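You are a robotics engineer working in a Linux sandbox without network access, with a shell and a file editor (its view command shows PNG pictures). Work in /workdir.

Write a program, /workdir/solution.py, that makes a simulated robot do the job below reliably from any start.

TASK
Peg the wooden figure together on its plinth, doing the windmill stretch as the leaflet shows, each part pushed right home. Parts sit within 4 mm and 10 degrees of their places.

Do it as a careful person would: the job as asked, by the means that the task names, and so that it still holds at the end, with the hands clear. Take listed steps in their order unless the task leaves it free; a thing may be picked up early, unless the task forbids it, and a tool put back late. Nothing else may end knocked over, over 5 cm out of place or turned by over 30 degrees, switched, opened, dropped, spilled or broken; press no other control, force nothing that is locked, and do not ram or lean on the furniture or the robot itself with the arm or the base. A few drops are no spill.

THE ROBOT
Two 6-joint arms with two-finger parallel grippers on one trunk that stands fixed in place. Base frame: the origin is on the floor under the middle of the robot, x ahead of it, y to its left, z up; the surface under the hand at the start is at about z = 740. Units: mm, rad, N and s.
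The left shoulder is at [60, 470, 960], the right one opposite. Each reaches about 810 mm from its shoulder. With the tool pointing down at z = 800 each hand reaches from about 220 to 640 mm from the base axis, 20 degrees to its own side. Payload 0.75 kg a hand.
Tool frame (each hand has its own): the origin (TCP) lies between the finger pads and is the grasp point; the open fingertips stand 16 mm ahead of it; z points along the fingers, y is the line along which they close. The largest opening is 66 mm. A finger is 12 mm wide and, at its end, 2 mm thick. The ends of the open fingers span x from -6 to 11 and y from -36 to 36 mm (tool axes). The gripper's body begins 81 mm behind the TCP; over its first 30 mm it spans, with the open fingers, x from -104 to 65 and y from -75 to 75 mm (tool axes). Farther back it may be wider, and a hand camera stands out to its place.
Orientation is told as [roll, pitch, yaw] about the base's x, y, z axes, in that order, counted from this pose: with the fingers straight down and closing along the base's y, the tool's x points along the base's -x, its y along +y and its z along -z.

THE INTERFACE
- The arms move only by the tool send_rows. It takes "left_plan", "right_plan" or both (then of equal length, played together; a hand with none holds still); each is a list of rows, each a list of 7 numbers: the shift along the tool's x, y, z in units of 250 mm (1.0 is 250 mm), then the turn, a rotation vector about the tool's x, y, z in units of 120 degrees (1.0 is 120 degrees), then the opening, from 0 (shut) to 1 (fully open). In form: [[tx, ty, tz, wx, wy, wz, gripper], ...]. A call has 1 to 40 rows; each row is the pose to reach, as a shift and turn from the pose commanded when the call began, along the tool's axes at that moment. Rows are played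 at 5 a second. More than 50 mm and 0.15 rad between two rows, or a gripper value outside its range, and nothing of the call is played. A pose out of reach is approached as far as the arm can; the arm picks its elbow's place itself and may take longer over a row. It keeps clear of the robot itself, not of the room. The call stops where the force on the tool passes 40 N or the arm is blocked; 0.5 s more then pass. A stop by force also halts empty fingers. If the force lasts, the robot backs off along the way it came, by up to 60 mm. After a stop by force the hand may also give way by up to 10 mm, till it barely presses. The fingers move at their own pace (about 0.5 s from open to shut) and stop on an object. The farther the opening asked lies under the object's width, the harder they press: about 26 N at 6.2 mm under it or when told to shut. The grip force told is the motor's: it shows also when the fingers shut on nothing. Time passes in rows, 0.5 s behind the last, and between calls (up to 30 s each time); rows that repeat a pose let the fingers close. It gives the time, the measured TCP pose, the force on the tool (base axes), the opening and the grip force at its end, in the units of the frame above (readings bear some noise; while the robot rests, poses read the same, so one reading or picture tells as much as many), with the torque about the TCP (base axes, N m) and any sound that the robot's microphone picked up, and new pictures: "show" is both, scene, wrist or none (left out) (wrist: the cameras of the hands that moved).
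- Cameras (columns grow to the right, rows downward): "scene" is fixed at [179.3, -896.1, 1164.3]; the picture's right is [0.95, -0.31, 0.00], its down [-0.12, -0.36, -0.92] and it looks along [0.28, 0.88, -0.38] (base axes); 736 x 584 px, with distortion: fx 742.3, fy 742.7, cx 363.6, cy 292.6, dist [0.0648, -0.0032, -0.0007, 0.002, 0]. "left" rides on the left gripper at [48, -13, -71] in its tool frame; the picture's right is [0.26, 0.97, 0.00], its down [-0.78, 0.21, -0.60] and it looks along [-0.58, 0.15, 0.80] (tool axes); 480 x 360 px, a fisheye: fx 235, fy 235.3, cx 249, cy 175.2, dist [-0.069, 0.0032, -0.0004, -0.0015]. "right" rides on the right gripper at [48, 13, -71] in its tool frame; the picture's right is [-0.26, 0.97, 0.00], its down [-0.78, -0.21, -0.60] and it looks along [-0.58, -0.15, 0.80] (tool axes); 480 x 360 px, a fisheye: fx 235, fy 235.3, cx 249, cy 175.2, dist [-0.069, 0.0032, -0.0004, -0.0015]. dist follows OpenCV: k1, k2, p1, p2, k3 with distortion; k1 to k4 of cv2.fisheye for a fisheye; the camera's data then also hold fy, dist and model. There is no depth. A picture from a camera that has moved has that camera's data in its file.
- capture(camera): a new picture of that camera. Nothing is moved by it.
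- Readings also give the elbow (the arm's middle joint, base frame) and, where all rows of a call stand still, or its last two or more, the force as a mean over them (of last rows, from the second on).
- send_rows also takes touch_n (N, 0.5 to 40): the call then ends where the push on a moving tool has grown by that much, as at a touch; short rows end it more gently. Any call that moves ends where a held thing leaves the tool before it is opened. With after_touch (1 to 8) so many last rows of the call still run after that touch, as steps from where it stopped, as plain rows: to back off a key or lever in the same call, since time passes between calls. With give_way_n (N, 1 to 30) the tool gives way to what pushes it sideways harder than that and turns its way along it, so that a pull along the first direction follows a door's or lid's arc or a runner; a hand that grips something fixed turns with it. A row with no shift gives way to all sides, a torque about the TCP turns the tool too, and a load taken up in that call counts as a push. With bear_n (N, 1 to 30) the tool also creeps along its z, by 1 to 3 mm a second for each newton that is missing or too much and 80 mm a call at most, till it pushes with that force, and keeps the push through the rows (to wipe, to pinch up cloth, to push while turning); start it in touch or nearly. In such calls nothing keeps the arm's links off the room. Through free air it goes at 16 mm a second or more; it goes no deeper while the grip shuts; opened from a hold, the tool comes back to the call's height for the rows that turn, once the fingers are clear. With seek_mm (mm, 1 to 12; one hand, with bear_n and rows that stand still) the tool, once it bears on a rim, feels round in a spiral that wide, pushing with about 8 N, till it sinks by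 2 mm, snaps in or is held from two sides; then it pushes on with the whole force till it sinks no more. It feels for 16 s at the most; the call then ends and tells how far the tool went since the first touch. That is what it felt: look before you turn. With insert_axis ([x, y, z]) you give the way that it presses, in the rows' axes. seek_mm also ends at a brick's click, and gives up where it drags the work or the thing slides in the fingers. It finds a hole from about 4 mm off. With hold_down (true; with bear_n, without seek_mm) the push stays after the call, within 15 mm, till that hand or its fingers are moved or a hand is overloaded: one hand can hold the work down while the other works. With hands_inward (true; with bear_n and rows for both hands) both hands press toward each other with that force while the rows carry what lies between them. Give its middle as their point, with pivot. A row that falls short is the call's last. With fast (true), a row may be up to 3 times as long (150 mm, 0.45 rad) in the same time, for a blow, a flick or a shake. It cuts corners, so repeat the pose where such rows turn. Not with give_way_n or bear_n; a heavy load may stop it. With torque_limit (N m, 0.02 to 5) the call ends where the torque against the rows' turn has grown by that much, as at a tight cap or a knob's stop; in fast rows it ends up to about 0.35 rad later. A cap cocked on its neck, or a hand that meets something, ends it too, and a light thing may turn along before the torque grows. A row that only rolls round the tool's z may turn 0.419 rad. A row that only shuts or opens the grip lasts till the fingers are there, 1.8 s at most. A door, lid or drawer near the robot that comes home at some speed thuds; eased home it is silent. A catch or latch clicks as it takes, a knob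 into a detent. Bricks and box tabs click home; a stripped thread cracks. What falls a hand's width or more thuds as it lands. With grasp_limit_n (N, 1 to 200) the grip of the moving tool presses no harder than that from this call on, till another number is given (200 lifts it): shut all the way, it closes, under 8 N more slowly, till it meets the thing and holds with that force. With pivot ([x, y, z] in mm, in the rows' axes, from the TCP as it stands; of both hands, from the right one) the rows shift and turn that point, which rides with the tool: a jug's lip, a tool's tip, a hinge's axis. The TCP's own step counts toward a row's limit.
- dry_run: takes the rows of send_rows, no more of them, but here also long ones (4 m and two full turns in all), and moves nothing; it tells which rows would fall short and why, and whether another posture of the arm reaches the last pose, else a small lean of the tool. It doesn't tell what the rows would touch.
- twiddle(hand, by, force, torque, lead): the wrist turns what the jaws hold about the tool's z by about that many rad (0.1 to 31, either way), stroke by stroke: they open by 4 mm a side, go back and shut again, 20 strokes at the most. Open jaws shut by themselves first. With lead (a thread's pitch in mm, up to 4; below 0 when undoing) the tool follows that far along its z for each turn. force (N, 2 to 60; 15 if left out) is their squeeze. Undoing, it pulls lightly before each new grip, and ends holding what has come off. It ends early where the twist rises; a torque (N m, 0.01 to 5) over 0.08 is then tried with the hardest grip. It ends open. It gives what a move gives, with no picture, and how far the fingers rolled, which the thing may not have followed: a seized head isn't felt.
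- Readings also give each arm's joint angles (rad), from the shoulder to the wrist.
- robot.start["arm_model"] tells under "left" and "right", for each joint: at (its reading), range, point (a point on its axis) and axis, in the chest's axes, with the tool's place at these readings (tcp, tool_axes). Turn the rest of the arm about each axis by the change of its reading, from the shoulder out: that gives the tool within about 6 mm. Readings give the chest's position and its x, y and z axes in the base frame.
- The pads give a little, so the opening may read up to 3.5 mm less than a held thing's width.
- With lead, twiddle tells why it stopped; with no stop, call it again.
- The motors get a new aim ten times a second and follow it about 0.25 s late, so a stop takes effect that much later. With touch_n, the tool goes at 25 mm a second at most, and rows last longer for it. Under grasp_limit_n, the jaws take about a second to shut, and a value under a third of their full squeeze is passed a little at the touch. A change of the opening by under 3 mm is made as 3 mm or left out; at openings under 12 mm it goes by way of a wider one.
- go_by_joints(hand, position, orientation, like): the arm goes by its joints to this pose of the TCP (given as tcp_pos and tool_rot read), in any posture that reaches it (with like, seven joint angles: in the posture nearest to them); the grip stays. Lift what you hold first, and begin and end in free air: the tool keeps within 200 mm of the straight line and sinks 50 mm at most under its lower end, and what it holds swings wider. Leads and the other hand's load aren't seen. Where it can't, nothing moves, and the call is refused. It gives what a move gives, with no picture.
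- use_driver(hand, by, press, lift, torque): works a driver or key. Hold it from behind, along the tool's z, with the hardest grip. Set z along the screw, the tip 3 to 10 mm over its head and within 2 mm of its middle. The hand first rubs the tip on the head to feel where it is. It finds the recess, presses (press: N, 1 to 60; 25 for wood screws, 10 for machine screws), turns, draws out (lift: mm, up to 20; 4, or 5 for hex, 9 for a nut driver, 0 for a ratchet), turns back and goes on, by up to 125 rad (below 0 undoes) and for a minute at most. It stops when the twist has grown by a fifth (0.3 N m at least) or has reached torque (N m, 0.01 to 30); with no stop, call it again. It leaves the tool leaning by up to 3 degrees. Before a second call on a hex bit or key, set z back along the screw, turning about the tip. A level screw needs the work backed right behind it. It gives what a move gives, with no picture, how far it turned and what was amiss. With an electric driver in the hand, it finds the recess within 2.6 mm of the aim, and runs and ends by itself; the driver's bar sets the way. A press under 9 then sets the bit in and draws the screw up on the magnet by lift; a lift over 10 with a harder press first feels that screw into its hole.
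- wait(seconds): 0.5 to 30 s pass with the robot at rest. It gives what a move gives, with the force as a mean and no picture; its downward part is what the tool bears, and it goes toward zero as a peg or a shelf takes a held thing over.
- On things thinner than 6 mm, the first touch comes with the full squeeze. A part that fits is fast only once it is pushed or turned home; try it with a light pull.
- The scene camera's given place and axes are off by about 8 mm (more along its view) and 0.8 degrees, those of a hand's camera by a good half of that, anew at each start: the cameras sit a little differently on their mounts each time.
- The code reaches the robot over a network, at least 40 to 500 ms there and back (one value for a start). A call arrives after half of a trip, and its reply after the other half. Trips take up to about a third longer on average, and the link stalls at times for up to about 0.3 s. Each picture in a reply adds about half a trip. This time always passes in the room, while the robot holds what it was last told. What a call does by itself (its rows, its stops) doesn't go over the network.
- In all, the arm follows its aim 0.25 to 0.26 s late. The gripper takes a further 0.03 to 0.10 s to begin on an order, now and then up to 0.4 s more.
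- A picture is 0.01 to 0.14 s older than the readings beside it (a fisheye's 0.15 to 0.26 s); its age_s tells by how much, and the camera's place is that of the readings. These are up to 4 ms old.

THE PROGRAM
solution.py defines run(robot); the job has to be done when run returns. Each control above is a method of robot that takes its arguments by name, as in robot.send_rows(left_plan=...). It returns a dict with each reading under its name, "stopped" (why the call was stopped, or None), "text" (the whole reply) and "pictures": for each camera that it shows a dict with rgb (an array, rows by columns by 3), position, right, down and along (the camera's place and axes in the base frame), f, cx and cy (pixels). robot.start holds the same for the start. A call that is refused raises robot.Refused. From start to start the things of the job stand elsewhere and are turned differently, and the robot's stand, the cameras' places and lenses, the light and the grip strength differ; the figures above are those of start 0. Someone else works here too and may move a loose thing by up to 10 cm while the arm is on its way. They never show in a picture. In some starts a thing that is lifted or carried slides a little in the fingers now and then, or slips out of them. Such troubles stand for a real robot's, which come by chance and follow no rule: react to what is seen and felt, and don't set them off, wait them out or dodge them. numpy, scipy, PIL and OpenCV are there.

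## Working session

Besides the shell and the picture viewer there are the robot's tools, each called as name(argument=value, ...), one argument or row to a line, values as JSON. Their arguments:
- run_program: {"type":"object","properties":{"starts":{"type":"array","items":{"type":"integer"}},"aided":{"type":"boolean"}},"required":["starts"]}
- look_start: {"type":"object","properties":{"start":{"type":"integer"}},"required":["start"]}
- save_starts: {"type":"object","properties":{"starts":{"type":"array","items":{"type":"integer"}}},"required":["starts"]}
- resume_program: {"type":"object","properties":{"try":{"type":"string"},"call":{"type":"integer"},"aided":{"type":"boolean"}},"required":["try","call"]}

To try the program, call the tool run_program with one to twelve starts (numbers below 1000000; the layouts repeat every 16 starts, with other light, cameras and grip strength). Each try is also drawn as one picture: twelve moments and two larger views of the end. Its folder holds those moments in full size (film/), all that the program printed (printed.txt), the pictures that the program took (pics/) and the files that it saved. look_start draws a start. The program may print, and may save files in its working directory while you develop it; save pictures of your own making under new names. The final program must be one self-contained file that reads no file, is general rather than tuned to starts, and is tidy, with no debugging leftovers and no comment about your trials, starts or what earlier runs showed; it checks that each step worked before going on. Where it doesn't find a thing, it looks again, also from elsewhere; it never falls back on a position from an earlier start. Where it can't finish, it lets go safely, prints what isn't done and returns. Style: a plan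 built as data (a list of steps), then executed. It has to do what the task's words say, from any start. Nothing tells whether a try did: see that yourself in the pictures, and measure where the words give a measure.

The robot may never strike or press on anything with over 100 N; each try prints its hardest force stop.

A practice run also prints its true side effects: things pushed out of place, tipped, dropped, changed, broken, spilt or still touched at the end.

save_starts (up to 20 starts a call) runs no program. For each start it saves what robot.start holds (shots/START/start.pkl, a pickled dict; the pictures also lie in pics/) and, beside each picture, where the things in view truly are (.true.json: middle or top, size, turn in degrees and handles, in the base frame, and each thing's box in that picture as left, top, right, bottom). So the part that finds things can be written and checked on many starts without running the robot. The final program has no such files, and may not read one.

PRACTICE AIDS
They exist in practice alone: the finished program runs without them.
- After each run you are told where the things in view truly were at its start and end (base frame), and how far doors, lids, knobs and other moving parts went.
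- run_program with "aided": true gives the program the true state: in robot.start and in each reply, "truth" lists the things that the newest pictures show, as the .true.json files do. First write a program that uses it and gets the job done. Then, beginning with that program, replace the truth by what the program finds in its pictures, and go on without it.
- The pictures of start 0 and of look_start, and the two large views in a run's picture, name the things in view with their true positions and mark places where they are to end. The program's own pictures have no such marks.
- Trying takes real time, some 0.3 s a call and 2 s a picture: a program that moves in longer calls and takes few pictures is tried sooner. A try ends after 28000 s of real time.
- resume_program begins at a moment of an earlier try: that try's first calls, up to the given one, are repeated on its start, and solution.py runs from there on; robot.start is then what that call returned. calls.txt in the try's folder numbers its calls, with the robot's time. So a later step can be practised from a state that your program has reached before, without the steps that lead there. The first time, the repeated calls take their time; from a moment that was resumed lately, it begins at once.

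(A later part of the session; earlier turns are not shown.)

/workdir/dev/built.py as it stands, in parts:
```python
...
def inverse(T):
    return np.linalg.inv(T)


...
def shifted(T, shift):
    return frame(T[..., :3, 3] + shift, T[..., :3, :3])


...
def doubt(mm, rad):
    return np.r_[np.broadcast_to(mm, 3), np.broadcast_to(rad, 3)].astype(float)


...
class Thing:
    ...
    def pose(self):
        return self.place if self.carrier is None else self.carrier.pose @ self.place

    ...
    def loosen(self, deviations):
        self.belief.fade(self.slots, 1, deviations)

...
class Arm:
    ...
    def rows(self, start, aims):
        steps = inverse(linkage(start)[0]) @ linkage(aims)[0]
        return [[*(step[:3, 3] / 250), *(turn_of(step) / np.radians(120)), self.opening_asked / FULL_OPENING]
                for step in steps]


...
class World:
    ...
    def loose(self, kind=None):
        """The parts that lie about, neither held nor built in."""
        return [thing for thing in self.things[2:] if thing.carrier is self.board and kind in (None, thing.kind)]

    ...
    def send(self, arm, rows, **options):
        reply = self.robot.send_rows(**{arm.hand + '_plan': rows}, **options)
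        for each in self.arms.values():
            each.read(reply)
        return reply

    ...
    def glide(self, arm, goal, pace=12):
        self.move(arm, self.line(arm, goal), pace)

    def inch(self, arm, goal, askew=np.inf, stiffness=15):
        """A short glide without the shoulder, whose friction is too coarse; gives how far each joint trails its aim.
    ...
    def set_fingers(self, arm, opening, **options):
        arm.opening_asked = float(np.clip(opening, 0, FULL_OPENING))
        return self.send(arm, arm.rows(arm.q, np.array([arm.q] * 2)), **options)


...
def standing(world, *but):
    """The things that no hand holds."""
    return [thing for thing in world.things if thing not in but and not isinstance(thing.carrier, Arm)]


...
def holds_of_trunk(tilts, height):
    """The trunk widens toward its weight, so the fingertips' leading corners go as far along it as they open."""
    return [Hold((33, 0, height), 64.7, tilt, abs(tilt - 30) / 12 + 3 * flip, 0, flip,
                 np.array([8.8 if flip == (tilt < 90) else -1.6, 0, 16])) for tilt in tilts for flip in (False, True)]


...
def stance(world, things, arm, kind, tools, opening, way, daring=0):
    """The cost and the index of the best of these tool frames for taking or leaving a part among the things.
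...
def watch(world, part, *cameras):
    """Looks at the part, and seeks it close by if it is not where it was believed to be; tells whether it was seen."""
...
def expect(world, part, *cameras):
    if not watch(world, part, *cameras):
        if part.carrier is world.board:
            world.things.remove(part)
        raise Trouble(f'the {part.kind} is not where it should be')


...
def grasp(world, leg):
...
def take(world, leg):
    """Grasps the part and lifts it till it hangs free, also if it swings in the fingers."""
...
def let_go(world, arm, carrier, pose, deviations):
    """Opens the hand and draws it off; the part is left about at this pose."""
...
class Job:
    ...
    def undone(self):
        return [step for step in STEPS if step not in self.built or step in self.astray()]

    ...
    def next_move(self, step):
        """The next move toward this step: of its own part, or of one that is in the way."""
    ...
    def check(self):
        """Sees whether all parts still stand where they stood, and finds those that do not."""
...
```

```bash
cd /workdir && cat dev/kit.py | sed -n 1,96p; ls runs/056_start223/ | grep ck_ | tr '\n' ' '
```

```text
from cam import *

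# ---------------------------------------------------------------- the kit and the hands, as shapes

# A part's frame lies in the mouth of its hole (between the two of the hip block), with z up the hole.
PEG_LENGTH, NECK_LENGTH = 11, 19
NECK = frame([-26.8, 0, 56.3], rot_y(np.radians(-80)))
BOARD_THICKNESS = 9
BOARD_MIDDLE, BOARD_HALF = np.array([25, 0]), np.array([170, 300])
STUBS = [(15, 260), (15, -250), (5, -150), (-75, 150), (-75, -250), (-85, 245), (-90, -150),
         (140, 265), (150, -255), (50, 175), (140, -112), (140, -178)]
ALONG_X = frame(R=np.array([[0, 0, 1], [1, 0, 0], [0, 1, 0.0]]))


def peg(z, at=(0, 0)):
    return lathe([(z, 3.9), (z + 10.1, 3.9), (z + 10.9, 3.1)], WOOD, frame([*at, 0]), 16)


def limb(levels, radii, colours):
    return lathe(list(zip(levels, radii)), colours)


def board_lofts():
    slab = Loft([-BOARD_THICKNESS, -0.8, 0], [oblong(*BOARD_HALF, BOARD_MIDDLE)] * 3, [BROWN, GREEN])
    post = lathe([(0, 8.7), (60.5, 8.7)], WOOD, frame([150, 175, 0]), 16)
    stubs = [(*at, 0) for at in STUBS] + [(150, 175, 60.5)]
    return [slab, post] + [lathe([(0, 3.3), (6.4, 3.3)], WOOD, frame(at), 12) for at in stubs]


def plinth_lofts():
    squares = [block(3.9, 3.9, 18, 29, WOOD, (55, y)) for y in (33, -33)]
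    return [block(95, 75, 0, 15.3, BROWN), block(85, 65, 15.3, 18.1, BLACK), peg(18, (-45, 0))] + squares


def shoe_lofts():
    sole, ankle = oval(31.1, 15, 2.7, (-14, 0)), oval(12.2, 11.5, 2.7, (0.5, 0))
    return [Loft([0, 4.2, 12.6, 24], [sole, sole, sole, ankle], [WHITE, BLUE, BLUE]), peg(24)]


def hip_lofts():
    halves = [(21.9, 53.9), (22.1, 54.9), (22.6, 55.5), (22.9, 54.6), (21.4, 50.7), (20.1, 44.3)]
    return [Loft([0, 4, 12, 22, 30, 34.3], [oval(a, b, 3.2, count=48) for a, b in halves], BLACK), peg(34)]


def trunk_lofts():
    def body(sections, power):
        outlines = [oval(half, (top - low) / 2, power, (0, (top + low) / 2), 48) for _, half, low, top in sections]
        return Loft([section[0] for section in sections], outlines, NAVY, ALONG_X)

    chest = body([(-22.8, 11.8, 44.2, 71.6), (-15.8, 23.3, 20.5, 93.5), (-13.8, 24.9, 18.8, 94), (10, 26.7, 18.6, 97.7),
                  (30.2, 28.7, 24.6, 95.6), (51.1, 32.2, 30.9, 93.5), (73.5, 41, 40.1, 94.5)], 3.2)
    seat = body([(73.5, 40.8, 60.4, 92.5), (85, 41.1, 60.8, 90.7), (99, 41.3, 60.8, 87.9), (110.4, 38.2, 60.8, 84.4),
                 (117.5, 36, 60.8, 80.9), (124.7, 26, 60.8, 69)], 4.6)
    return [chest, seat, limb([0, 20, 87, 106.3], [15.4, 17.4, 18.3, 16], NAVY), peg(106),
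            lathe([(-8, 9), (-0.6, 9)], WOOD, NECK, 16), lathe([(-0.6, 3.9), (18.2, 3.9), (19, 3.1)], WOOD, NECK, 16)]


def finger_lofts(side):
    sections = [(-70, -18.8, 17.3, 9.5, 24.8), (-52, -23.3, 22.8, 6.8, 27.6), (-48, -25.3, 26.5, 6.5, 27.3),
                (-43, -25.1, 26.3, 6.6, 26.1), (-38, -22.6, 24.8, 5.9, 24.7), (-33, -20.6, 20.9, 5.3, 23),
                (-25, -17.2, 16.6, 4.3, 21.2), (-10, -12.2, 13.5, 2.9, 14.8), (3, -7.2, 11, 1.5, 8.7),
                (16, -1.6, 8.8, -0.4, 2.1)]
    outlines = [oblong((x1 - x0) / 2, (y1 - y0) / 2, ((x0 + x1) / 2, side * (y0 + y1) / 2))
                for _, x0, x1, y0, y1 in sections]
    return [Loft([section[0] for section in sections], outlines, BLACK)]


SHAPES = {
    'board': Shape(board_lofts(), 4, 3, 0.12),
    'plinth': Shape(plinth_lofts(), 2, 1.5),
    'shoe': Shape(shoe_lofts()),
    'shin': Shape([limb([0, 12, 28, 44, 56, 66.2], [10.3, 10.4, 13, 15.6, 14.5, 13.4], WOOD), peg(66)]),
    'thigh': Shape([limb([0, 12, 26, 42, 58, 70.2], [13.9, 15.2, 17, 19.1, 20.3, 20.2], BLACK), peg(70)]),
    'hip block': Shape(hip_lofts()),
    'pegged arm': Shape([limb([0, 4, 12, 20, 28, 34, 46, 58, 68, 78, 88, 100, 114, 126, 134.3],
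                              [13.1, 14.2, 14, 12.2, 8.7, 8, 9.3, 11, 11.1, 9.7, 10.2, 11.7, 12.8, 12.4, 12.3],
                              WOOD), peg(134)]),
    'trunk': Shape(trunk_lofts(), 2, 1.5),
    'wristband arm': Shape([limb([0, 10, 24, 38, 50, 62, 76, 86.6, 92.6, 95, 101, 107, 114, 121, 126, 128],
                                 [11.9, 12.4, 12.6, 11.1, 9.6, 11, 10, 8.8, 8, 7.6, 9.5, 11.8, 11.3, 9.7, 6.5, 3.6],
                                 [WOOD] * 7 + [BLACK] + [WOOD] * 7)]),
    'head': Shape([limb([0, 4, 10, 16, 24, 28, 34, 40, 45, 52, 57, 60, 62],
                        [7.7, 13.7, 18.1, 20.5, 21.3, 20.8, 19.5, 16.7, 12.1, 10.2, 9.9, 7.8, 4.1],
                        [WOOD] * 4 + [HAIR] * 8)]),
    'finger +': Shape(finger_lofts(1)),
    'finger -': Shape(finger_lofts(-1)),
}
ROUND = {'shin', 'thigh', 'pegged arm', 'wristband arm', 'head'}
MASSES = {'trunk': 0.27}
HOLES = {**dict.fromkeys(SHAPES, np.zeros((1, 3))),
         'hip block': np.array([(0, 33, 0), (0, -33, 0)]), 'trunk': np.array([(0, 0, 0), (100, 0, 60)])}


def mouth_of(kind):
    """Where such a part meets its pegs, in its own frame."""
    return HOLES[kind].mean(0)
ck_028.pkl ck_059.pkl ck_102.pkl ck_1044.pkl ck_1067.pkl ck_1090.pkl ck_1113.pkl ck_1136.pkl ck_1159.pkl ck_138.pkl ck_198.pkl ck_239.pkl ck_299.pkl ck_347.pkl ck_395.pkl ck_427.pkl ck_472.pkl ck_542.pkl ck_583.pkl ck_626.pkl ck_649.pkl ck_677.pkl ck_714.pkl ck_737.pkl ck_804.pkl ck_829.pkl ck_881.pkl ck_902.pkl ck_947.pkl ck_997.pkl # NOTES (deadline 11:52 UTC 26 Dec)
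```

```bash
cd /workdir && echo /workdir/runs/056_start223/ck_626.pkl > dev/resume.txt && cat > dev/hook.py <<'EOF'
import numpy as np
job.check(); leg=job.next_move(job.undone()[0]); take(world,leg); arm=leg.arm
def state(tag):
    r=tap.last; t=[t for t in tap.truth if 'trunk' in t['name']]
    tap.say(tag,r['time'],arm.opening,r[arm.hand+'_grip_force'],t and (t[0]['centre'],t[0]['tilt'],t[0]['yaw']))
try:
    for i in range(4):
        world.send(arm,arm.rows(arm.q,np.array([arm.q]*10))); watch(world,arm.held,arm.hand); state('still')
    for i in range(6):
        world.glide(arm,shifted(arm.pose,20*UP),6); arm.held.loosen(doubt(1.5,0.04)); watch(world,arm.held,arm.hand); state('up')
    for pace in (8,14,20,26,26,36):
        for s in (1,-1):
            world.glide(arm,shifted(arm.pose,s*np.array([0,-80.,0])),pace); arm.held.loosen(doubt(1.5,0.04)); watch(world,arm.held,arm.hand); state('pace %d'%pace)
except Trouble as e: state('LOST')
EOF
```

```text
(no output)
```

resume_program(
  try="056_start223",
  call=626,
  aided=true,
)

```text
start 223: the program ran to its end; ended at 1036 s after 20 calls; force stops 0; side effects: fig trunk is still touched; picture: runs/057_start223/film.png
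truly, at the start (base frame, mm): toy shoe middle [360.0, 94.0, 766.0], turned 5.0 degrees; toy shoe middle [423.0, -417.0, 766.0], turned -2.0 degrees; figure shin middle [435.0, 32.0, 787.0], turned -92.0 degrees; figure shin middle [331.0, -168.0, 787.0], turned -113.0 degrees; figure thigh middle [651.0, 137.0, 789.0], turned -89.0 degrees; figure thigh middle [405.0, -240.0, 789.0], turned -163.0 degrees; hip block middle [536.0, -274.0, 771.0], turned 87.0 degrees; pegged arm middle [600.0, 140.0, 821.0], turned -90.0 degrees; figure trunk middle [548.0, 50.0, 807.0], turned -90.0 degrees; wristband arm middle [610.0, -380.0, 813.0], turned -90.0 degrees; figure head middle [623.0, -127.0, 780.0], turned -10.0 degrees; massage knob middle [341.0, -740.0, 753.0], turned 90.0 degrees; massage knob middle [341.0, -680.0, 753.0], turned 90.0 degrees; massage knob middle [341.0, -800.0, 753.0], turned 90.0 degrees; massage knob middle [341.0, -620.0, 753.0], turned 90.0 degrees; machine housing middle [461.0, -710.0, 765.0], turned -90.0 degrees
truly, at the end (base frame, mm): toy shoe middle [501.0, -93.0, 784.0], turned -90.0 degrees; pegged arm middle [415.0, -125.0, 839.0], turned -155.0 degrees; figure trunk middle [378.0, 80.0, 818.0], turned -30.0 degrees; figure head middle [396.0, -4.0, 780.0], turned 14.0 degrees; weighted plinth middle [460.0, -126.0, 763.0], turned -90.0 degrees; figure kit board middle [485.0, -125.0, 778.0], turned -90.0 degrees
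FAILED
```

```bash
cd /workdir && tail -25 runs/057_start223/notes.txt | cut -c1-220
```

```text
[627]    look    
[627] == take trunk right tilt 55  at (25, 0, 51) t=0 -> seat
[630]    look 160/186 trunk mid[373.8  72.9 788.2] tilt29.2 true [375  74 789] yaw60 tilt29 foot696 
[632]    look 158/187 trunk mid[373.8  72.7 788.2] tilt29.2 true [375  74 789] yaw60 tilt29 foot696 
[634]    look 133/165 trunk mid[373.7  72.6 788.2] tilt29.3 true [375  74 789] yaw60 tilt29 foot696 
[636]    look 88/126 trunk mid[373.6  72.5 788.2] tilt29.3 true [375  74 789] yaw60 tilt29 foot696 
[639]    look 82/120 trunk mid[374.1  73.2 788. ] grip[ 0.5 -0.4 -0.8  0.2  0.3 -0.2] true [376  75 789] yaw60 tilt29 foot697 
[639]    holds 64.8 grip [22.0, 22.4]
[640]    inch [-0.9 -2.1 -2.2 -1.   0.6 -0.2] dq [-0.1 -0.4 -8.5 -2.  28.4  4. ] ov0.1
[641]    inch [ 0.5 -0.4 -0.2 -1.4  0.6 -0.1] dq [ -0.   -0.1 -24.7  -3.   31.6   0. ] ov0.1
[642]    inch [ 0.8  0.4 -0.6 -1.8  0.9 -0.2] dq [  0.3  -0.6 -18.7   0.1  28.3   2. ] ov0.2
[643]    inch [ 1.6  3.2  0.9 -3.8  2.2  0.2] dq [ -0.1  -0.9 -88.5   5.  131.3  -9. ] ov0.3
[644]    look 98/125 trunk mid[375.1  76.  819.8] grip[ 0.4 -0.1 -0.1  0.  -0.3  0. ] true [377  78 821] yaw60 tilt33 foot726 
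[646]    look 9/125 trunk mid[374.8  76.3 820.9] grip[ 0.4 -0.1 -0.1 -0.  -0.3  0. ] true [378  80 818] yaw60 tilt55 foot715 
[646]    REFIT 0.28
[646] Traceback (most recent call last):
  File "/workdir/dev/harness.py", line 132, in run_logged
    if os.path.exists(hook): exec(open(hook).read(),dict(vars(B),**dict(B=B,os=os,true_of=true_of,rel=rel,job=job,world=job.world,tap=tap)))
                             ~~~~^^^^^^^^^^^^^^^^^^^^^^^^^^^^^^^^^^^^^^^^^^^^^^^^^^^^^^^^^^^^^^^^^^^^^^^^^^^^^^^^^^^^^^^^^^^^^^^^^^^^^^^^^^^
  File "<string>", line 8, in <module>
  File "<string>", line 5, in state
KeyError: 'time'

[646] PEAK MB 236 CPU 4
```

```bash
cd /workdir && for r in 053_start1073 033_start63 028_start36; do echo == $r; awk '/== take trunk/{p=1} /== take wrist/{p=0} p' runs/$r/notes.txt | grep -E "take|holds|grip\[" | cut -c1-200 | awk 'NR<=26'; done
```

```text
== 053_start1073
[423] == take trunk left tilt 55  at (25, 0, 51) t=778 -> [385.3  -1.1 755.9]
[434]    look 80/128 trunk mid[601.9  55.  806.5] grip[ 0.3  0.2 -0.3 -0.1  0.1  0. ] true [599  50 807] yaw0 tilt0 foot749 
[434]    holds 64.8 grip [21.1, 20.8]
[439]    look 80/124 trunk mid[600.5  53.3 834.3] grip[ 0.1  0.2 -1.5 -0.   1.5 -0. ] true [597  48 835] yaw3 tilt3 foot774 
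[442]    look 83/125 31/42 trunk mid[446.1   1.  820.7] rel[-17.5   2.6  27.8   0.2  -1.1   0.5] grip[ 0.1  0.4 -1.8 -0.1  1.6  0. ] true [444  -4 822] yaw0 tilt29 foot729 
[445]    look 81/124 28/42 trunk mid[450.1  -3.6 805.8] rel[-7.  -3.1 16.8  0.4 -0.1  0.6] grip[ 0.2  0.3 -2.  -0.   1.8  0. ] true [448  -9 807] yaw0 tilt29 foot715 
[448]    look 83/126 30/42 trunk mid[448.9  -0.7 796.4] rel[-3.5  0.   8.   0.4 -0.2  0.5] grip[ 0.1  0.2 -2.2 -0.   2.  -0. ] true [446  -5 797] yaw0 tilt29 foot705 
[451]    LOWER (2, -1, -3) -> -0.4 [ 0.5 -1. ] F [-2.6 -1.1  8.8] trunk mid[448.1  -1.5 787.8] rel[ 0.9 -0.6 -0.5 -0.6  0.3 -0.6] grip[ 0.1  0.2 -2.2 -0.   2.  -0. ]
[458] == take trunk right tilt 55  at (25, 0, 51) t=845 -> seat
[470]    look 100/141 trunk mid[449.2  -0.6 787.9] grip[ 1.2 -0.1  0.1  0.2  0.3 -0.1] true [446  -5 789] yaw-1 tilt29 foot696 
[470]    holds 65.2 grip [21.2, 20.7]
[475]    look 96/142 trunk mid[449.7  -0.9 816.1] grip[ 1.2 -0.   0.3  0.2  0.1  0.1] true [447  -5 817] yaw-2 tilt30 foot722 
[478]    look 95/142 40/52 trunk mid[ 505.6 -120.9  996.5] rel[-2.7 -0.3 37.7  0.4  0.3 -0.3] grip[ 1.2 -0.5  0.2  0.6  0.2 -0.1] true [ 502 -125  996] yaw0 tilt0 foot937 
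[481]    look 96/143 40/51 trunk mid[ 508.2 -119.8  980. ] rel[-0.2  0.7 21.3  0.5  1.  -1.1] grip[ 1.2 -0.5  0.2  0.6  0.3 -0.1] true [ 505 -123  981] yaw-1 tilt1 foot921 
[484]    look 97/143 47/56 trunk mid[ 507.8 -119.7  974.9] rel[-0.8  1.1 16.3  0.7  0.3 -0.6] grip[ 1.2 -0.4  0.1  0.5  0.3 -0.1] true [ 505 -124  975] yaw0 tilt1 foot915 
[489]    LOWER [6] -> 8.6 [1.1 0.9] F [2.2 4.9 2.8] trunk mid[ 509.1 -120.1  967.7] rel[ 1.   0.5  8.7  0.1 -0.3  0.6] grip[ 1.2 -0.4  0.1  0.5  0.3 -0.1]
[490]    LOWER (3, 0, -1.5) -> 5.4 [ 0.9 -0. ] F [-0.7 -0.4 -0.1] trunk mid[ 508.9 -121.1  964.5] rel[ 0.9 -0.4  5.5  0.  -0.6  0.8] grip[ 1.2 -0.4  0.1  0.5  0.3 -0.1]
[493]    look 100/147 42/56 trunk mid[ 507.8 -121.3  961.8] rel[ 1.3 -0.7  1.7 -1.5 -0.6  1. ] grip[ 1.2 -0.3  2.1  0.5 -1.5 -0. ] true [ 505 -125  962] yaw1 tilt2 foot901 
[498]    look 105/148 43/54 trunk mid[ 507.6 -120.3  973.3] rel[ 1.5  0.3 13.  -1.8  0.3 -0.4] grip[ 1.1 -0.3  2.2  0.5 -1.5 -0. ] true [ 505 -124  974] yaw0 tilt2 foot912 
[502]    LOWER [6] -> 6.8 [-0.2 -0.4] F [0.6 0.6 0.1] trunk mid[ 507.7 -121.3  965.9] rel[-0.5 -0.9  7.   0.2  0.1  0.3] grip[ 1.1 -0.3  2.2  0.5 -1.5 -0. ]
[505]    LOWER (3, 0, -1.5) -> 0.5 [1.1 0.1] F [-0.8 -0.3  6.3] trunk mid[ 508.8 -121.3  959.6] rel[ 0.9 -1.2  0.4 -0.1 -0.6  1.6] grip[ 1.1 -0.3  2.2  0.5 -1.5 -0. ]
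[508]    look 97/147 39/53 trunk mid[ 507.3 -121.8  959.3] rel[-0.8 -1.7  0.3  0.1 -0.5  1.4] grip[ 0.8 -0.7  2.6  0.7 -1.9 -0.3] true [ 504 -125  960] yaw2 tilt0 foot901 
== 033_start63
[471] == take trunk left tilt 55  at (33, 0, 50) t=747 -> [327.2  -6.6 755.4]
[480]    look 87/150 trunk mid[544.4  50.3 806.2] grip[-0.6  0.   0.2 -0.1  0.1 -0. ] true [549  50 808] yaw0 tilt0 foot749 
[480]    holds 64.8 grip [22.0, 21.8]
[485]    look 102/151 trunk mid[543.8  48.4 837.8] grip[-0.6  0.2  0.3 -0.4  0.1 -0.1] true [548  48 839] yaw5 tilt4 foot775 
[488]    look 109/152 56/70 trunk mid[388.5  -1.6 817.9] rel[-15.9   5.4  26.    0.1  -0.9   0.6] grip[-0.6 -0.   0.1 -0.3  0.2 -0.1] true [394  -1 819] yaw0 tilt29 foot726 
[491]    look 101/153 57/68 trunk mid[390.9  -9.6 803.9] rel[-7.3 -2.8 14.9  0.3 -0.9  0.8] grip[-0.6  0.1 -0.1 -0.4  0.3  0. ] true [396 -10 805] yaw0 tilt29 foot712 
[494]    look 96/152 52/67 trunk mid[390.3  -6.2 794.7] rel[-3.5  0.2  6.8  0.5 -0.5  0.7] grip[-0.6  0.1 -0.2 -0.3  0.4 -0. ] true [396  -6 796] yaw0 tilt29 foot703 
[497]    LOWER (2, -1, -3) -> -0.1 [ 2.1 -0.8] F [-1.6  1.9  9.1] trunk mid[391.7  -6.9 787.6] rel[ 2.3 -0.5  0.4 -0.7  0.4 -0.7] grip[-0.6  0.1 -0.2 -0.3  0.4 -0. ]
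[503] == take trunk right tilt 45  at (33, 0, 50) t=795 -> seat
[523]    look 99/135 trunk mid[392.8  -5.3 787.5] grip[-0.3 -0.8 -0.9  0.9  0.4 -0.5] true [398  -4 789] yaw0 tilt29 foot696 
[523]    holds 64.8 grip [21.8, 22.3]
[528]    look 100/139 trunk mid[390.8  -9.4 803. ] grip[-0.2 -0.9 -1.1  1.   0.5 -0.5] true [396  -8 805] yaw0 tilt30 foot711 
[531]    look 82/139 93/104 trunk mid[ 444.7 -128.6 1002.8] rel[-3.9 -1.  44.  -0.1 -1.3 -0.4] grip[-0.1 -0.9 -1.2  1.   0.7 -0.5] true [ 449 -128 1003] yaw0 tilt1 foot943 
[534]    look 74/139 77/96 trunk mid[ 450.3 -124.3  982.1] rel[ 1.2  1.4 23.6  0.4  0.9 -0.9] grip[-0.2 -0.9 -1.2  1.   0.7 -0.4] true [ 455 -123  983] yaw0 tilt1 foot923 
[540]    look 72/141 87/104 trunk mid[ 450.1 -124.9  975. ] rel[ 1.3  1.3 16.3  0.1  0.1 -0.6] grip[-0.2 -0.9 -1.2  1.   0.8 -0.4] true [ 455 -124  975] yaw0 tilt0 foot916 
[545]    LOWER [6] -> 5.7 [ 1.6 -0.8] F [1.6 4.6 2. ] trunk mid[ 450.3 -126.9  964.5] rel[ 1.6 -1.1  5.7 -0.  -0.2  0.5] grip[-0.2 -0.9 -1.2  1.   0.8 -0.4]
[548]    LOWER (3, 0, -1.5) -> 1.0 [2.4 0.3] F [ 1.8 -0.7  7.4] trunk mid[ 450.9 -126.4  959.7] rel[ 2.7 -0.7  0.6 -0.5 -0.8  1.7] grip[-0.2 -0.9 -1.2  1.   0.8 -0.4]
[551]    look 76/141 71/92 trunk mid[ 449.6 -127.6  959.2] rel[ 0.5 -1.9  0.5  0.2 -0.7  1.6] grip[-0.1 -1.1 -1.7  1.1  1.3 -0.5] true [ 454 -127  960] yaw2 tilt1 foot901 
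== 028_start36
[508] == take trunk left tilt 35  at (33, 0, 50) t=698 -> [344.7  -2.2 756.5]
[519]    look 88/120 trunk mid[546.8  54.5 807.2] grip[ 0.3  0.4  0.2 -0.2  0.4  0.4] true [549  49 808] yaw0 tilt0 foot749 
[519]    holds 64.7 grip [23.1, 22.1]
[524]    look 86/122 trunk mid[543.6  55.6 824.5] grip[ 0.1  0.4  0.7 -0.2 -0.1  0.4] true [547  50 825] yaw0 tilt1 foot766 
[527]    look 94/123 43/54 trunk mid[394.1  38.7 830.6] rel[-18.2  -0.8  37.   -0.7  -0.    0. ] grip[ 0.1  0.4  0.6 -0.2 -0.1  0.4] true [397  35 831] yaw40 tilt27 foot740 
[529]    look 98/122 trunk mid[392.9  37.2 807.5] rel[-9.3 -1.6 16.2 -0.1  0.5 -0.2] grip[ 0.   0.4  0.6 -0.1 -0.1  0.5] true [396  33 808] yaw40 tilt28 foot716 BAD shoe:9/34
[532]    look 96/122 27/48 trunk mid[391.1  39.7 791.8] rel[-1.8  2.6  2.9  0.2 -0.7 -0. ] grip[ 0.   0.4  0.6 -0.1 -0.1  0.4] true [394  36 792] yaw40 tilt28 foot700 
[535]    look 96/121 34/55 trunk mid[395.5  36.2 795.5] rel[-2.  -3.9  6.2 -0.4  0.6 -0.3] grip[-0.   0.4  0.6 -0.1 -0.1  0.4] true [399  32 796] yaw40 tilt28 foot704 
[538]    look 96/120 27/44 trunk mid[389.   41.8 789. ] rel[-1.   5.3  0.6  0.6 -0.7  0.5] grip[-0.   0.4  0.3 -0.1  0.3  0.5] true [392  38 789] yaw40 tilt29 foot696 
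[541]    look 97/121 35/51 trunk mid[393.2  37.2 795.3] rel[-3.2 -1.6  5.7 -0.1  0.3 -0.2] grip[-0.   0.5  0.2 -0.2  0.4  0.5] true [396  33 796] yaw40 tilt28 foot704 
[542]    press [ 2.6 -3.6  1.2] open 64.7 trunk mid[392.6  37.8 792. ] rel[-2.1 -1.   3.1  0.4  0.5  0.1] grip[-0.   0.5  0.2 -0.2  0.4  0.5]
[543]    press [0.1 0.1 1. ] open 64.7 trunk mid[393.   37.4 790.1] rel[-1.2 -1.6  1.4  0.4  0.5  0.1] grip[-0.   0.5  0.2 -0.2  0.4  0.5]
[544]    press [ 3.7 -5.1  1.6] open 64.7 trunk mid[392.8  37.3 790. ] rel[-1.4 -2.   1.3  0.5  0.7  0.4] grip[-0.   0.5  0.2 -0.2  0.4  0.5]
[549] == take trunk right tilt 45  at (33, 0, 50) t=746 -> seat
[563]    look 90/139 trunk mid[393.7  37.7 788.5] grip[0.5 0.2 0.7 0.4 0.5 0.6] true [396  34 789] yaw41 tilt29 foot697 
[563]    holds 64.7 grip [23.3, 23.2]
[568]    look 98/138 trunk mid[391.6  34.2 807. ] grip[0.6 0.1 1.  0.7 0.2 0.8] true [394  31 808] yaw41 tilt30 foot714 
[581] == take trunk right tilt 35  at (33, 0, 50) t=807 -> seat
[590]    look 120/146 trunk mid[383.3  27.7 789.2] grip[ 0.4 -0.4 -0.2 -0.2 -0.1 -0.3] true [386  24 789] yaw42 tilt29 foot696 
[590]    holds 64.7 grip [22.9, 22.9]
[594]    look 116/145 trunk mid[381.9  25.4 809.7] grip[ 0.5 -0.3 -0.3 -0.2  0.1 -0.1] true [385  22 809] yaw41 tilt30 foot716 
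[597]    look 116/151 66/84 trunk mid[ 451.2 -124.1  999.6] rel[-1.9 -2.2 39.9 -0.  -0.7  0.1] grip[ 0.1  0.1 -0.2 -0.4  0.1 -0. ] true [ 452 -128  999] yaw1 tilt1 foot940 
[599]    look 118/151 trunk mid[ 453.6 -121.2  985.6] rel[ 0.3  0.4 26.1  0.2 -0.3  0.1] grip[ 0.1  0.1 -0.2 -0.4  0.2  0. ] true [ 455 -125  985] yaw1 tilt0 foot926 
[602]    look 114/149 73/86 trunk mid[ 453.9 -121.4  975.2] rel[ 0.9 -0.3 15.5 -0.1  0.1  0.1] grip[ 0.1  0.1 -0.2 -0.4  0.2  0. ] true [ 455 -125  975] yaw1 tilt0 foot915 
[605]    look 115/149 69/80 trunk mid[ 452.7 -120.8  973. ] rel[-0.7  0.5 13.5  0.2  0.1  0. ] grip[ 0.1  0.1 -0.2 -0.4  0.3  0. ] true [ 454 -124  972] yaw1 tilt0 foot914 
[606]    press [-0.   2.2  1.8] open 64.7 trunk mid[ 453.  -121.6  961.4] rel[-0.1  0.   1.8 -0.  -0.2 -0.3] grip[ 0.1  0.1 -0.2 -0.4  0.3  0. ]
```

```bash
cd /workdir && cat tools/hook_grip.py; cat tools/trunks.py; awk '/== take trunk/{p=1} p' runs/056_start223/notes.txt | grep -E "take|holds|grip\[|STOP" | cut -c1-200 | awk -v a=678 -v b=900 '{n=substr($1,2)+0} n>=a&&n<=b'
```

```text
part=world.loose('trunk')[0]
n=int(os.getcwd().split('start')[1])
def tr(): return [t for t in tap.truth if 'trunk' in t['name']][0]
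arm=world.arms['left']; hold=Hold((14,0,56),61,30,0,0,0)
rests,hem=free_rests(world,standing(world,part),'trunk')
H=[Hold((14,0,60),61,t,0,0,0) for t in (60,45,30,15,0,-15,-30)]
c=np.array([np.minimum(reach_costs(arm,rests@h.tool,UP)[1],10) for h in H]).sum(0)+hem*3
best=[]
for i in np.argsort(c)[:40]:
    best.append((sum(min(20,stance(world,standing(world,part),arm,(rests[i]@h.tool)[None],66,UP)[0]) for h in H),i))
rest=rests[min(best)[1]]; tap.say('RESULT rest',min(best),rest[:3,3])
take(world,Leg(part,arm,hold,np.eye(4),None)); set_down(world,arm,rest)
tests=[(t,f,x,z) for x,z in ([(14,64),(14,48)] if n<32 else [(14,56),(20,58)]) for t,f in ((60,0),(45,0),(30,0),(15,0),(0,0),(-15,0),(-30,0),(30,1),(0,1))]
for t,f,x,z in tests:
    hold=Hold((x,0,z),61,t,0,0,f); place=part.place.copy()
    if np.isinf(stance(world,standing(world,part),arm,(part.pose@hold.tool)[None],66,UP)[0]): continue
    try:
        B.RISE=16; z0=tr()['centre'][2]
        take(world,Leg(part,arm,hold,np.eye(4),None)); B.RISE=32
        res=[(200,0,tr()['tilt'])]; w=arm.opening; rise=tr()['centre'][2]-z0
        g=gap(part.place,inverse(hold.tool))
        for lim in (26,22,19,16,13,10,7):
            if res[-1][2]-res[0][2]>=3 or res[0][2]>35: break
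            world.set_fingers(arm,0,grasp_limit_n=lim); r=world.set_fingers(arm,0); res.append((lim,r[arm.hand+'_grip_force'],tr()['tilt']))
        tap.say('RESULT',t,'f'*f,x,z,'w',w,'rise',rise,'g',g[:3],' '.join('%s:%d'%(a,c) for a,b,c in res),res[-1][1])
    except Trouble as e:
        B.RISE=32; tap.say('RESULT',t,'f'*f,x,z,'trouble',e,tr()['tilt'])
        if part not in world.things: world.things.append(part)
    if arm.held:
        world.glide(arm,(world.board.pose@place)@hold.tool@frame([0,0,-2]),3)
    world.set_fingers(arm,66,grasp_limit_n=200); world.set_fingers(arm,66); arm.held=None
    part.put(world.board,world.board.pose@place,doubt(4,0.06))
    world.glide(arm,arm.pose@frame([0,0,-BACK]))
    world.look(arm.hand,'scene')
    if abs(tr()['tilt']-29)>3: tap.say('RESULT off stand',tr()); break
import sys; sys.path[:0]=['/workdir/dev']
from harness import *
import glob,re
for d in sorted(glob.glob('/workdir/runs/0[3-9]*')):
    if not os.path.exists(d+'/log.pkl') or not os.path.exists(d+'/notes.txt') or d.split('/')[-1][:3]<sys.argv[1]: continue
    N=open(d+'/notes.txt').read().split('\n'); L=pickle.load(open(d+'/log.pkl','rb'))
    idx=[i for i,l in enumerate(N) if '== take' in l]+[len(N)]
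    for a,b in zip(idx[:-1],idx[1:]):
        m=re.match(r'\[(\d+)\] == take trunk (left|right) tilt (\S+) .*-> (.*)',N[a])
        if not m: continue
        S=N[a:b]; h=m[2]; num=lambda l:int(l[1:l.index(']')])
        hold=[l for l in S if '   holds' in l]; tr=[l.split('TROUBLE')[1][:40] for l in S if 'TROUBLE' in l]
        if not hold: print(d[-11:],m[1],h,m[3],'no grasp',tr); continue
        nh=num(hold[0]); br=[i for i,l in enumerate(S) if '- bring' in l]
        sw=[(num(l),float(re.search(r'grip\[(.*?)\]',l)[1].split()[4])) for l in S if 'look' in l and 'grip[' in l]
        go=[num(l) for l in S if '- let go' in l]; end=go[0] if go else num([l for l in S if l.startswith('[')][-1])
        op=[L[n][2].get(h+'_gripper_width') for n in range(nh,end) if L[n][0]=='send_rows']
        nb=num(S[br[0]]) if br else 0
        print(d[-11:],m[1],h[0],m[3],m[4][:4],'F%.0f'%float(hold[0].split('[')[2].split(',')[0]),'op',op[0],op[min(8,len(op)-1)],op[-1],'swing',[round(x) for n,x in sw if n<=nb][-1:],[round(x) for n,x in sw if n>nb][:4],'calls',end-nh,tr[:1])
[678] == take trunk left tilt 45  at (26, 0, 52) t=1123 -> [341.7  18.6 755.8]
[691]    look 92/144 trunk mid[456.   65.1 787.9] grip[ 1.1  0.1 -0.3 -0.2  0.5 -0.3] true [458  66 789] yaw3 tilt29 foot696 
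[691]    holds 65.0 grip [21.8, 22.2]
[696]    look 95/143 trunk mid[454.9  66.5 808.9] grip[ 0.9  0.  -0.2 -0.1  0.3 -0.2] true [457  68 810] yaw4 tilt30 foot716 
[699]    look 98/141 75/95 trunk mid[375.6  71.4 835. ] rel[-22.9  -3.2  41.3   0.3   1.   -1.1] grip[ 0.7 -0.1 -0.2  0.1  0.3 -0.2] true [377  73 836] yaw59 tilt29 foot743 
[702]    look 89/142 65/94 trunk mid[372.7  72.2 801.4] rel[-6.6 -0.1 11.  -0.5 -0.4  0.8] grip[ 0.7 -0.2 -0.2  0.1  0.4 -0.3] true [375  73 802] yaw60 tilt28 foot710 BAD head:0/39
[704]    look 90/140 63/91 trunk mid[372.7  72.2 801.3] rel[-6.7 -0.2 11.  -0.5 -0.3  0.8] grip[ 0.7 -0.3 -0.3  0.2  0.4 -0.3] true [375  73 802] yaw60 tilt28 foot710 BAD head:0/39
[708]    LOWER (2, -1, -3) -> -0.5 [ 0.3 -0.1] F [-1.3  3.7 12.9] trunk mid[373.2  73.  787.5] rel[ 0.2 -0.2 -0.2  0.3  0.5 -0.5] grip[ 0.7 -0.3 -0.3  0.2  0.4 -0.3]
[715] == take trunk right tilt 55  at (25, 0, 51) t=1179 -> seat
[727]    look 89/124 trunk mid[374.8  72.3 788.1] grip[ 0.6  0.1 -0.2 -0.3  0.3  0.2] true [377  74 789] yaw59 tilt29 foot696 BAD head:0/81
[727]    holds 64.8 grip [21.5, 22.0]
[732]    look 92/125 trunk mid[376.9  72.3 817. ] grip[ 0.6  0.1  0.1 -0.5 -0.   0.1] true [379  75 819] yaw59 tilt34 foot723 BAD head:0/60
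[733]    STOP stopped in row 7 (right hand): the held thing left the tool; the commanded pose is now the measured one
[746] == take trunk left tilt 140  at (23, 0, 75) t=1250 -> any
[757]    look 50/65 trunk mid[395.8  21.6 795.4] grip[ 0.6 -0.2  1.5 -0.5 -0.4 -0. ] true [399  24 795] yaw41 tilt163 foot714 
[757]    holds 63.8 grip [22.3, 21.9]
[762]    look 35/59 trunk mid[395.4  21.4 826.3] grip[ 2.3 -0.6  3.2 -0.6 -1.7 -0.4] true [398  24 826] yaw39 tilt161 foot743 
[766]    look 19/61 0/0 trunk mid[490.7  71.5 838. ] rel[-21.5  -4.   21.5   0.4   1.9  -0.7] grip[ 3.6 -0.4  3.7 -1.3 -1.9 -1.1] true [491  74 839] yaw-81 tilt44 foot738 
[769]    look 11/61 0/0 trunk mid[492.6  71.9 823.5] rel[-7.4  1.1  9.  -3.1 -0.8 -1.3] grip[ 4.2 -0.3  3.6 -1.2 -2.4 -1.2] true [493  75 825] yaw-83 tilt41 foot724 
[772]    look 15/59 0/0 trunk mid[492.2  73.4 815.9] rel[-4.6  0.5  3.6 -1.7 -0.4 -1.2] grip[ 4.7 -0.2  3.5 -1.3 -2.6 -1.6] true [493  76 817] yaw-83 tilt43 foot716 
[775]    STOP stopped in row 3 (left hand): the held thing left the tool; the commanded pose is now the measured one
[783]    look 0/53 0/6 trunk mid[530.2  52.1 845.3] rel[-27.1  -2.4  25.9   0.3   0.1  -0.4] grip[ 4.7 -0.3  3.5 -1.3 -2.6 -1.6] true [537  57 802] yaw-76 tilt34 foot703 
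[786]    look 1/49 1/17 trunk mid[534.3  51.1 832.5] rel[-13.2   3.6  15.9  -3.1  -1.2  -1.7] grip[ 4.7 -0.4  3.5 -0.9 -2.5 -1.2] true [541  53 789] yaw-77 tilt29 foot695 BAD board:0/32
[789]    look 1/53 1/18 trunk mid[534.6  51.2 832.2] rel[-12.9   3.9  15.7  -3.1  -1.3  -1.6] grip[ 4.7 -0.4  3.5 -0.9 -2.5 -1.2] true [541  52 789] yaw-77 tilt29 foot695 BAD board:0/31
[795]    look 0/53 0/5 trunk mid[540.9  51.5 829.8] rel[-16.1   3.6  18.3   2.3   1.4   4. ] grip[ 4.7 -0.4  3.5 -0.9 -2.5 -1.2] true [543  52 789] yaw-76 tilt29 foot696 BAD board:0/40
[800]    LOWER (2, -1, -3) -> 20.1 [12.  4.] F [-1.7  0.3 -0.5] trunk mid[547.   51.8 825.3] rel[-19.4   0.6  23.1  10.4   6.2  10.4] grip[ 4.7 -0.4  3.5 -0.9 -2.5 -1.2]
[809] == take trunk left tilt 55  at (25, 0, 51) t=1407 -> [341.7  18.6 755.7]
[820]    look 101/139 trunk mid[546.2  66.6 787.5] grip[ 0.4 -0.  -0.4 -0.2  0.1 -0.4] true [547  69 789] yaw-69 tilt29 foot696 
[820]    holds 64.8 grip [22.2, 21.5]
[825]    look 93/140 trunk mid[547.5  64.6 820.1] grip[ 0.1 -0.4 -0.2  0.2 -0.  -0.5] true [549  67 822] yaw-71 tilt32 foot726 BAD head:0/43
[826]    STOP stopped in row 30 (left hand): the held thing left the tool; the commanded pose is now the measured one
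[832] == take trunk left tilt 90  at (1, -3, 116) t=1452 -> any
[853]    look 46/57 trunk mid[408.5 123.  785.9] grip[ 2.1  2.1 -2.   0.7 -0.2  1.2] true [412 125 785] yaw106 tilt93 foot721 BAD head:1/40
[853]    holds 7.4 grip [22.5, 22.0]
[858]    look 4/57 trunk mid[405.8 123.2 818.8] grip[ 2.1  1.8 -1.9  0.6  0.4  2.6] true [415 130 785] yaw192 tilt67 foot719 BAD head:0/52
[858]    look 63/87 trunk mid[412.9 129.9 789.5] grip[-11.4  -1.5  53.4   0.3 -26.2  -1.2] true [415 130 785] yaw192 tilt67 foot719 BAD head:0/49
[860]    look 28/84 trunk mid[413.3 129.  800.7] grip[-12.7  -2.1  54.   -0.2 -23.7  -0.4] true [420 130 787] yaw204 tilt59 foot717 BAD head:1/61
[860]    look 49/78 trunk mid[414.9 130.6 797.2] grip[-22.3  -2.7  67.8   1.  -36.1  -1.5] true [420 130 787] yaw204 tilt59 foot717 BAD head:1/61
[862]    look 10/74 trunk mid[415.4 130.  822.2] grip[-22.3  -3.   67.8   1.  -36.8  -0.9] true [432 118 792] yaw219 tilt44 foot700 BAD head:1/57
[862]    look 40/89 trunk mid[422.7 128.7 806.5] grip[-47.1  -2.7  92.5   2.1 -54.7  -0.8] true [432 118 792] yaw219 tilt44 foot700 BAD head:1/57
[864]    look 15/88 trunk mid[421.6 129.3 823.2] grip[-47.3  -2.9  92.4   1.9 -54.6  -0.7] true [449 100 794] yaw233 tilt30 foot696 BAD head:0/60
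[867]    look 29/95 14/134 trunk mid[512.6  95.4 816. ] rel[-15.9  -4.3  24.    0.6  -0.1   3.4] grip[-47.2  -3.3  92.9  -1.8 -55.4  -3.2] true [527  97 816] yaw-76 tilt27 foot722 BAD head:0/48
[867]    look 24/115 104/123 trunk mid[523.7  99.2 819.4] rel[-10.3 -34.3  28.2  -4.4  13.7  41.5] grip[-26.    7.4  73.6 -39.8 -39.5 -14. ] true [527  97 816] yaw-76 tilt27 foot722 BAD head:0/48
[870]    look 34/120 72/129 trunk mid[512.4  92.1 795.7] rel[-6.3 -2.9  9.5  3.3  1.5  1.2] grip[-25.7   6.3  73.4 -39.6 -39.8 -13.6] true [514  90 794] yaw243 tilt32 foot699 BAD head:0/48
[873]    look 42/113 80/120 trunk mid[511.6  90.7 799. ] rel[-5.1 -2.9 12.2  1.8  1.5  1.3] grip[-25.7   5.5  73.4 -39.9 -39.8 -13.5] true [514  90 798] yaw242 tilt30 foot704 BAD head:1/47
[876]    look 51/114 82/115 trunk mid[513.4  91.7 796. ] rel[-4.6 -1.   8.2  1.2  1.3  0.4] grip[-25.7   4.9  73.5 -40.1 -39.7 -13.5] true [516  91 795] yaw241 tilt29 foot702 BAD head:0/47
[878]    LOWER (2, -1, -3) -> 2.5 [ 0.5 -3.6] F [ 0.2 -2.3  4.6] trunk mid[513.8  89.2 790.5] rel[ 1.7  3.9  3.  -0.7 -0.7 -1.5] grip[-25.7   4.9  73.5 -40.1 -39.7 -13.5]
[882] == take trunk left tilt 45  at (26, 0, 52) t=1537 -> [330.3  -7.1 755.8]
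[893]    look 118/147 trunk mid[513.3  87.1 787.6] grip[-0.5  0.  -0.3 -0.2  0.4 -0.4] true [515  90 789] yaw240 tilt29 foot696 
[893]    holds 64.4 grip [21.6, 22.2]
[898]    look 118/146 trunk mid[514.3  86.2 820. ] grip[-0.4 -0.  -1.  -0.2  1.2 -0.5] true [515  89 821] yaw240 tilt30 foot727 
[899]    STOP stopped in row 22 (left hand): the held thing left the tool; the commanded pose is now the measured one
```

```bash
cd /workdir && cat > dev/hook.py <<'EOF'
import numpy as np
def tr(): return [t for t in tap.truth if 'trunk' in t['name']][0]
job.check(); part=world.loose('trunk')[0]; place=part.place.copy()
for hand,tilt in [('right',55),('right',45),('right',35),('left',55),('left',45),('left',35),('left',25),('right',55),('right',45),('left',55),('left',35)]:
    arm=world.arms[hand]; hold=B.holds_of_trunk([tilt],50)[0]
    if np.isinf(stance(world,standing(world,part),arm,'trunk',(part.pose@hold.tool)[None],66,UP)[0]): tap.say('RESULT no',hand,tilt); continue
    try:
        grasp(world,Leg(part,arm,hold,np.eye(4))); start=arm.pose; p0=part.pose; z0=tr()['centre'][2]
        for far in (3,7,12): world.inch(arm,shifted(start,far*UP))
        res=[]; w=arm.opening; rise=tr()['centre'][2]-z0
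        for lim in (200,)*10+(19,19,17,17,15,15,13,13,11,11,9,9):
            r=world.set_fingers(arm,0,grasp_limit_n=lim); res.append((r[hand+'_grip_force'],tr()['tilt']))
            if res[-1][1]-res[0][1]>=4: break
        tap.say('RESULT',hand,tilt,'t',tap.time,'w',w,'rise',rise,gap(part.place,inverse(hold.tool))[:3],' '.join('%.0f:%d'%x for x in res))
        world.inch(arm,start); world.set_fingers(arm,0,grasp_limit_n=200)
        let_go(world,arm,world.board,p0,doubt(2,0.04)); expect(world,part,hand)
    except Trouble as e:
        tap.say('RESULT',hand,tilt,'trouble',e,tr()); break
EOF
```

```text
(no output)
```

resume_program(
  try="056_start223",
  call=626,
  aided=true,
)

```text
start 223: the program ran to its end; ended at 1564 s after 390 calls; force stops 0; side effects: none; picture: runs/058_start223/film.png
truly, at the start (base frame, mm): toy shoe middle [360.0, 94.0, 766.0], turned 5.0 degrees; toy shoe middle [423.0, -417.0, 766.0], turned -2.0 degrees; figure shin middle [435.0, 32.0, 787.0], turned -92.0 degrees; figure shin middle [331.0, -168.0, 787.0], turned -113.0 degrees; figure thigh middle [651.0, 137.0, 789.0], turned -89.0 degrees; figure thigh middle [405.0, -240.0, 789.0], turned -163.0 degrees; hip block middle [536.0, -274.0, 771.0], turned 87.0 degrees; pegged arm middle [600.0, 140.0, 821.0], turned -90.0 degrees; figure trunk middle [548.0, 50.0, 807.0], turned -90.0 degrees; wristband arm middle [610.0, -380.0, 813.0], turned -90.0 degrees; figure head middle [623.0, -127.0, 780.0], turned -10.0 degrees; massage knob middle [341.0, -740.0, 753.0], turned 90.0 degrees; massage knob middle [341.0, -680.0, 753.0], turned 90.0 degrees; massage knob middle [341.0, -800.0, 753.0], turned 90.0 degrees; massage knob middle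 [341.0, -620.0, 753.0], turned 90.0 degrees; machine housing middle [461.0, -710.0, 765.0], turned -90.0 degrees
truly, at the end (base frame, mm): toy shoe middle [501.0, -159.0, 784.0], turned -88.0 degrees; toy shoe middle [501.0, -93.0, 784.0], turned -90.0 degrees; figure shin middle [515.0, -92.0, 829.0], turned -63.0 degrees; figure thigh middle [515.0, -158.0, 897.0], turned 142.0 degrees; figure thigh middle [515.0, -92.0, 897.0], turned -62.0 degrees; hip block middle [515.0, -125.0, 949.0], turned 91.0 degrees; pegged arm middle [415.0, -125.0, 839.0], turned -155.0 degrees; figure trunk middle [378.0, 89.0, 789.0], turned -30.0 degrees; wristband arm middle [610.0, -380.0, 813.0], turned -90.0 degrees; figure head middle [396.0, -4.0, 780.0], turned 14.0 degrees; weighted plinth middle [460.0, -125.0, 763.0], turned -90.0 degrees; figure kit board middle [485.0, -125.0, 778.0], turned -90.0 degrees; kneading disc middle [370.0, -525.0, 751.0], turned -90.0 degrees; massage knob middle [341.0, -620.0, 753.0], turned 90.0 degrees; massage knob middle [341.0, -680.0, 753.0], turned 90.0 degrees; kneading disc middle [488.0, -525.0, 751.0], turned -90.0 degrees
```

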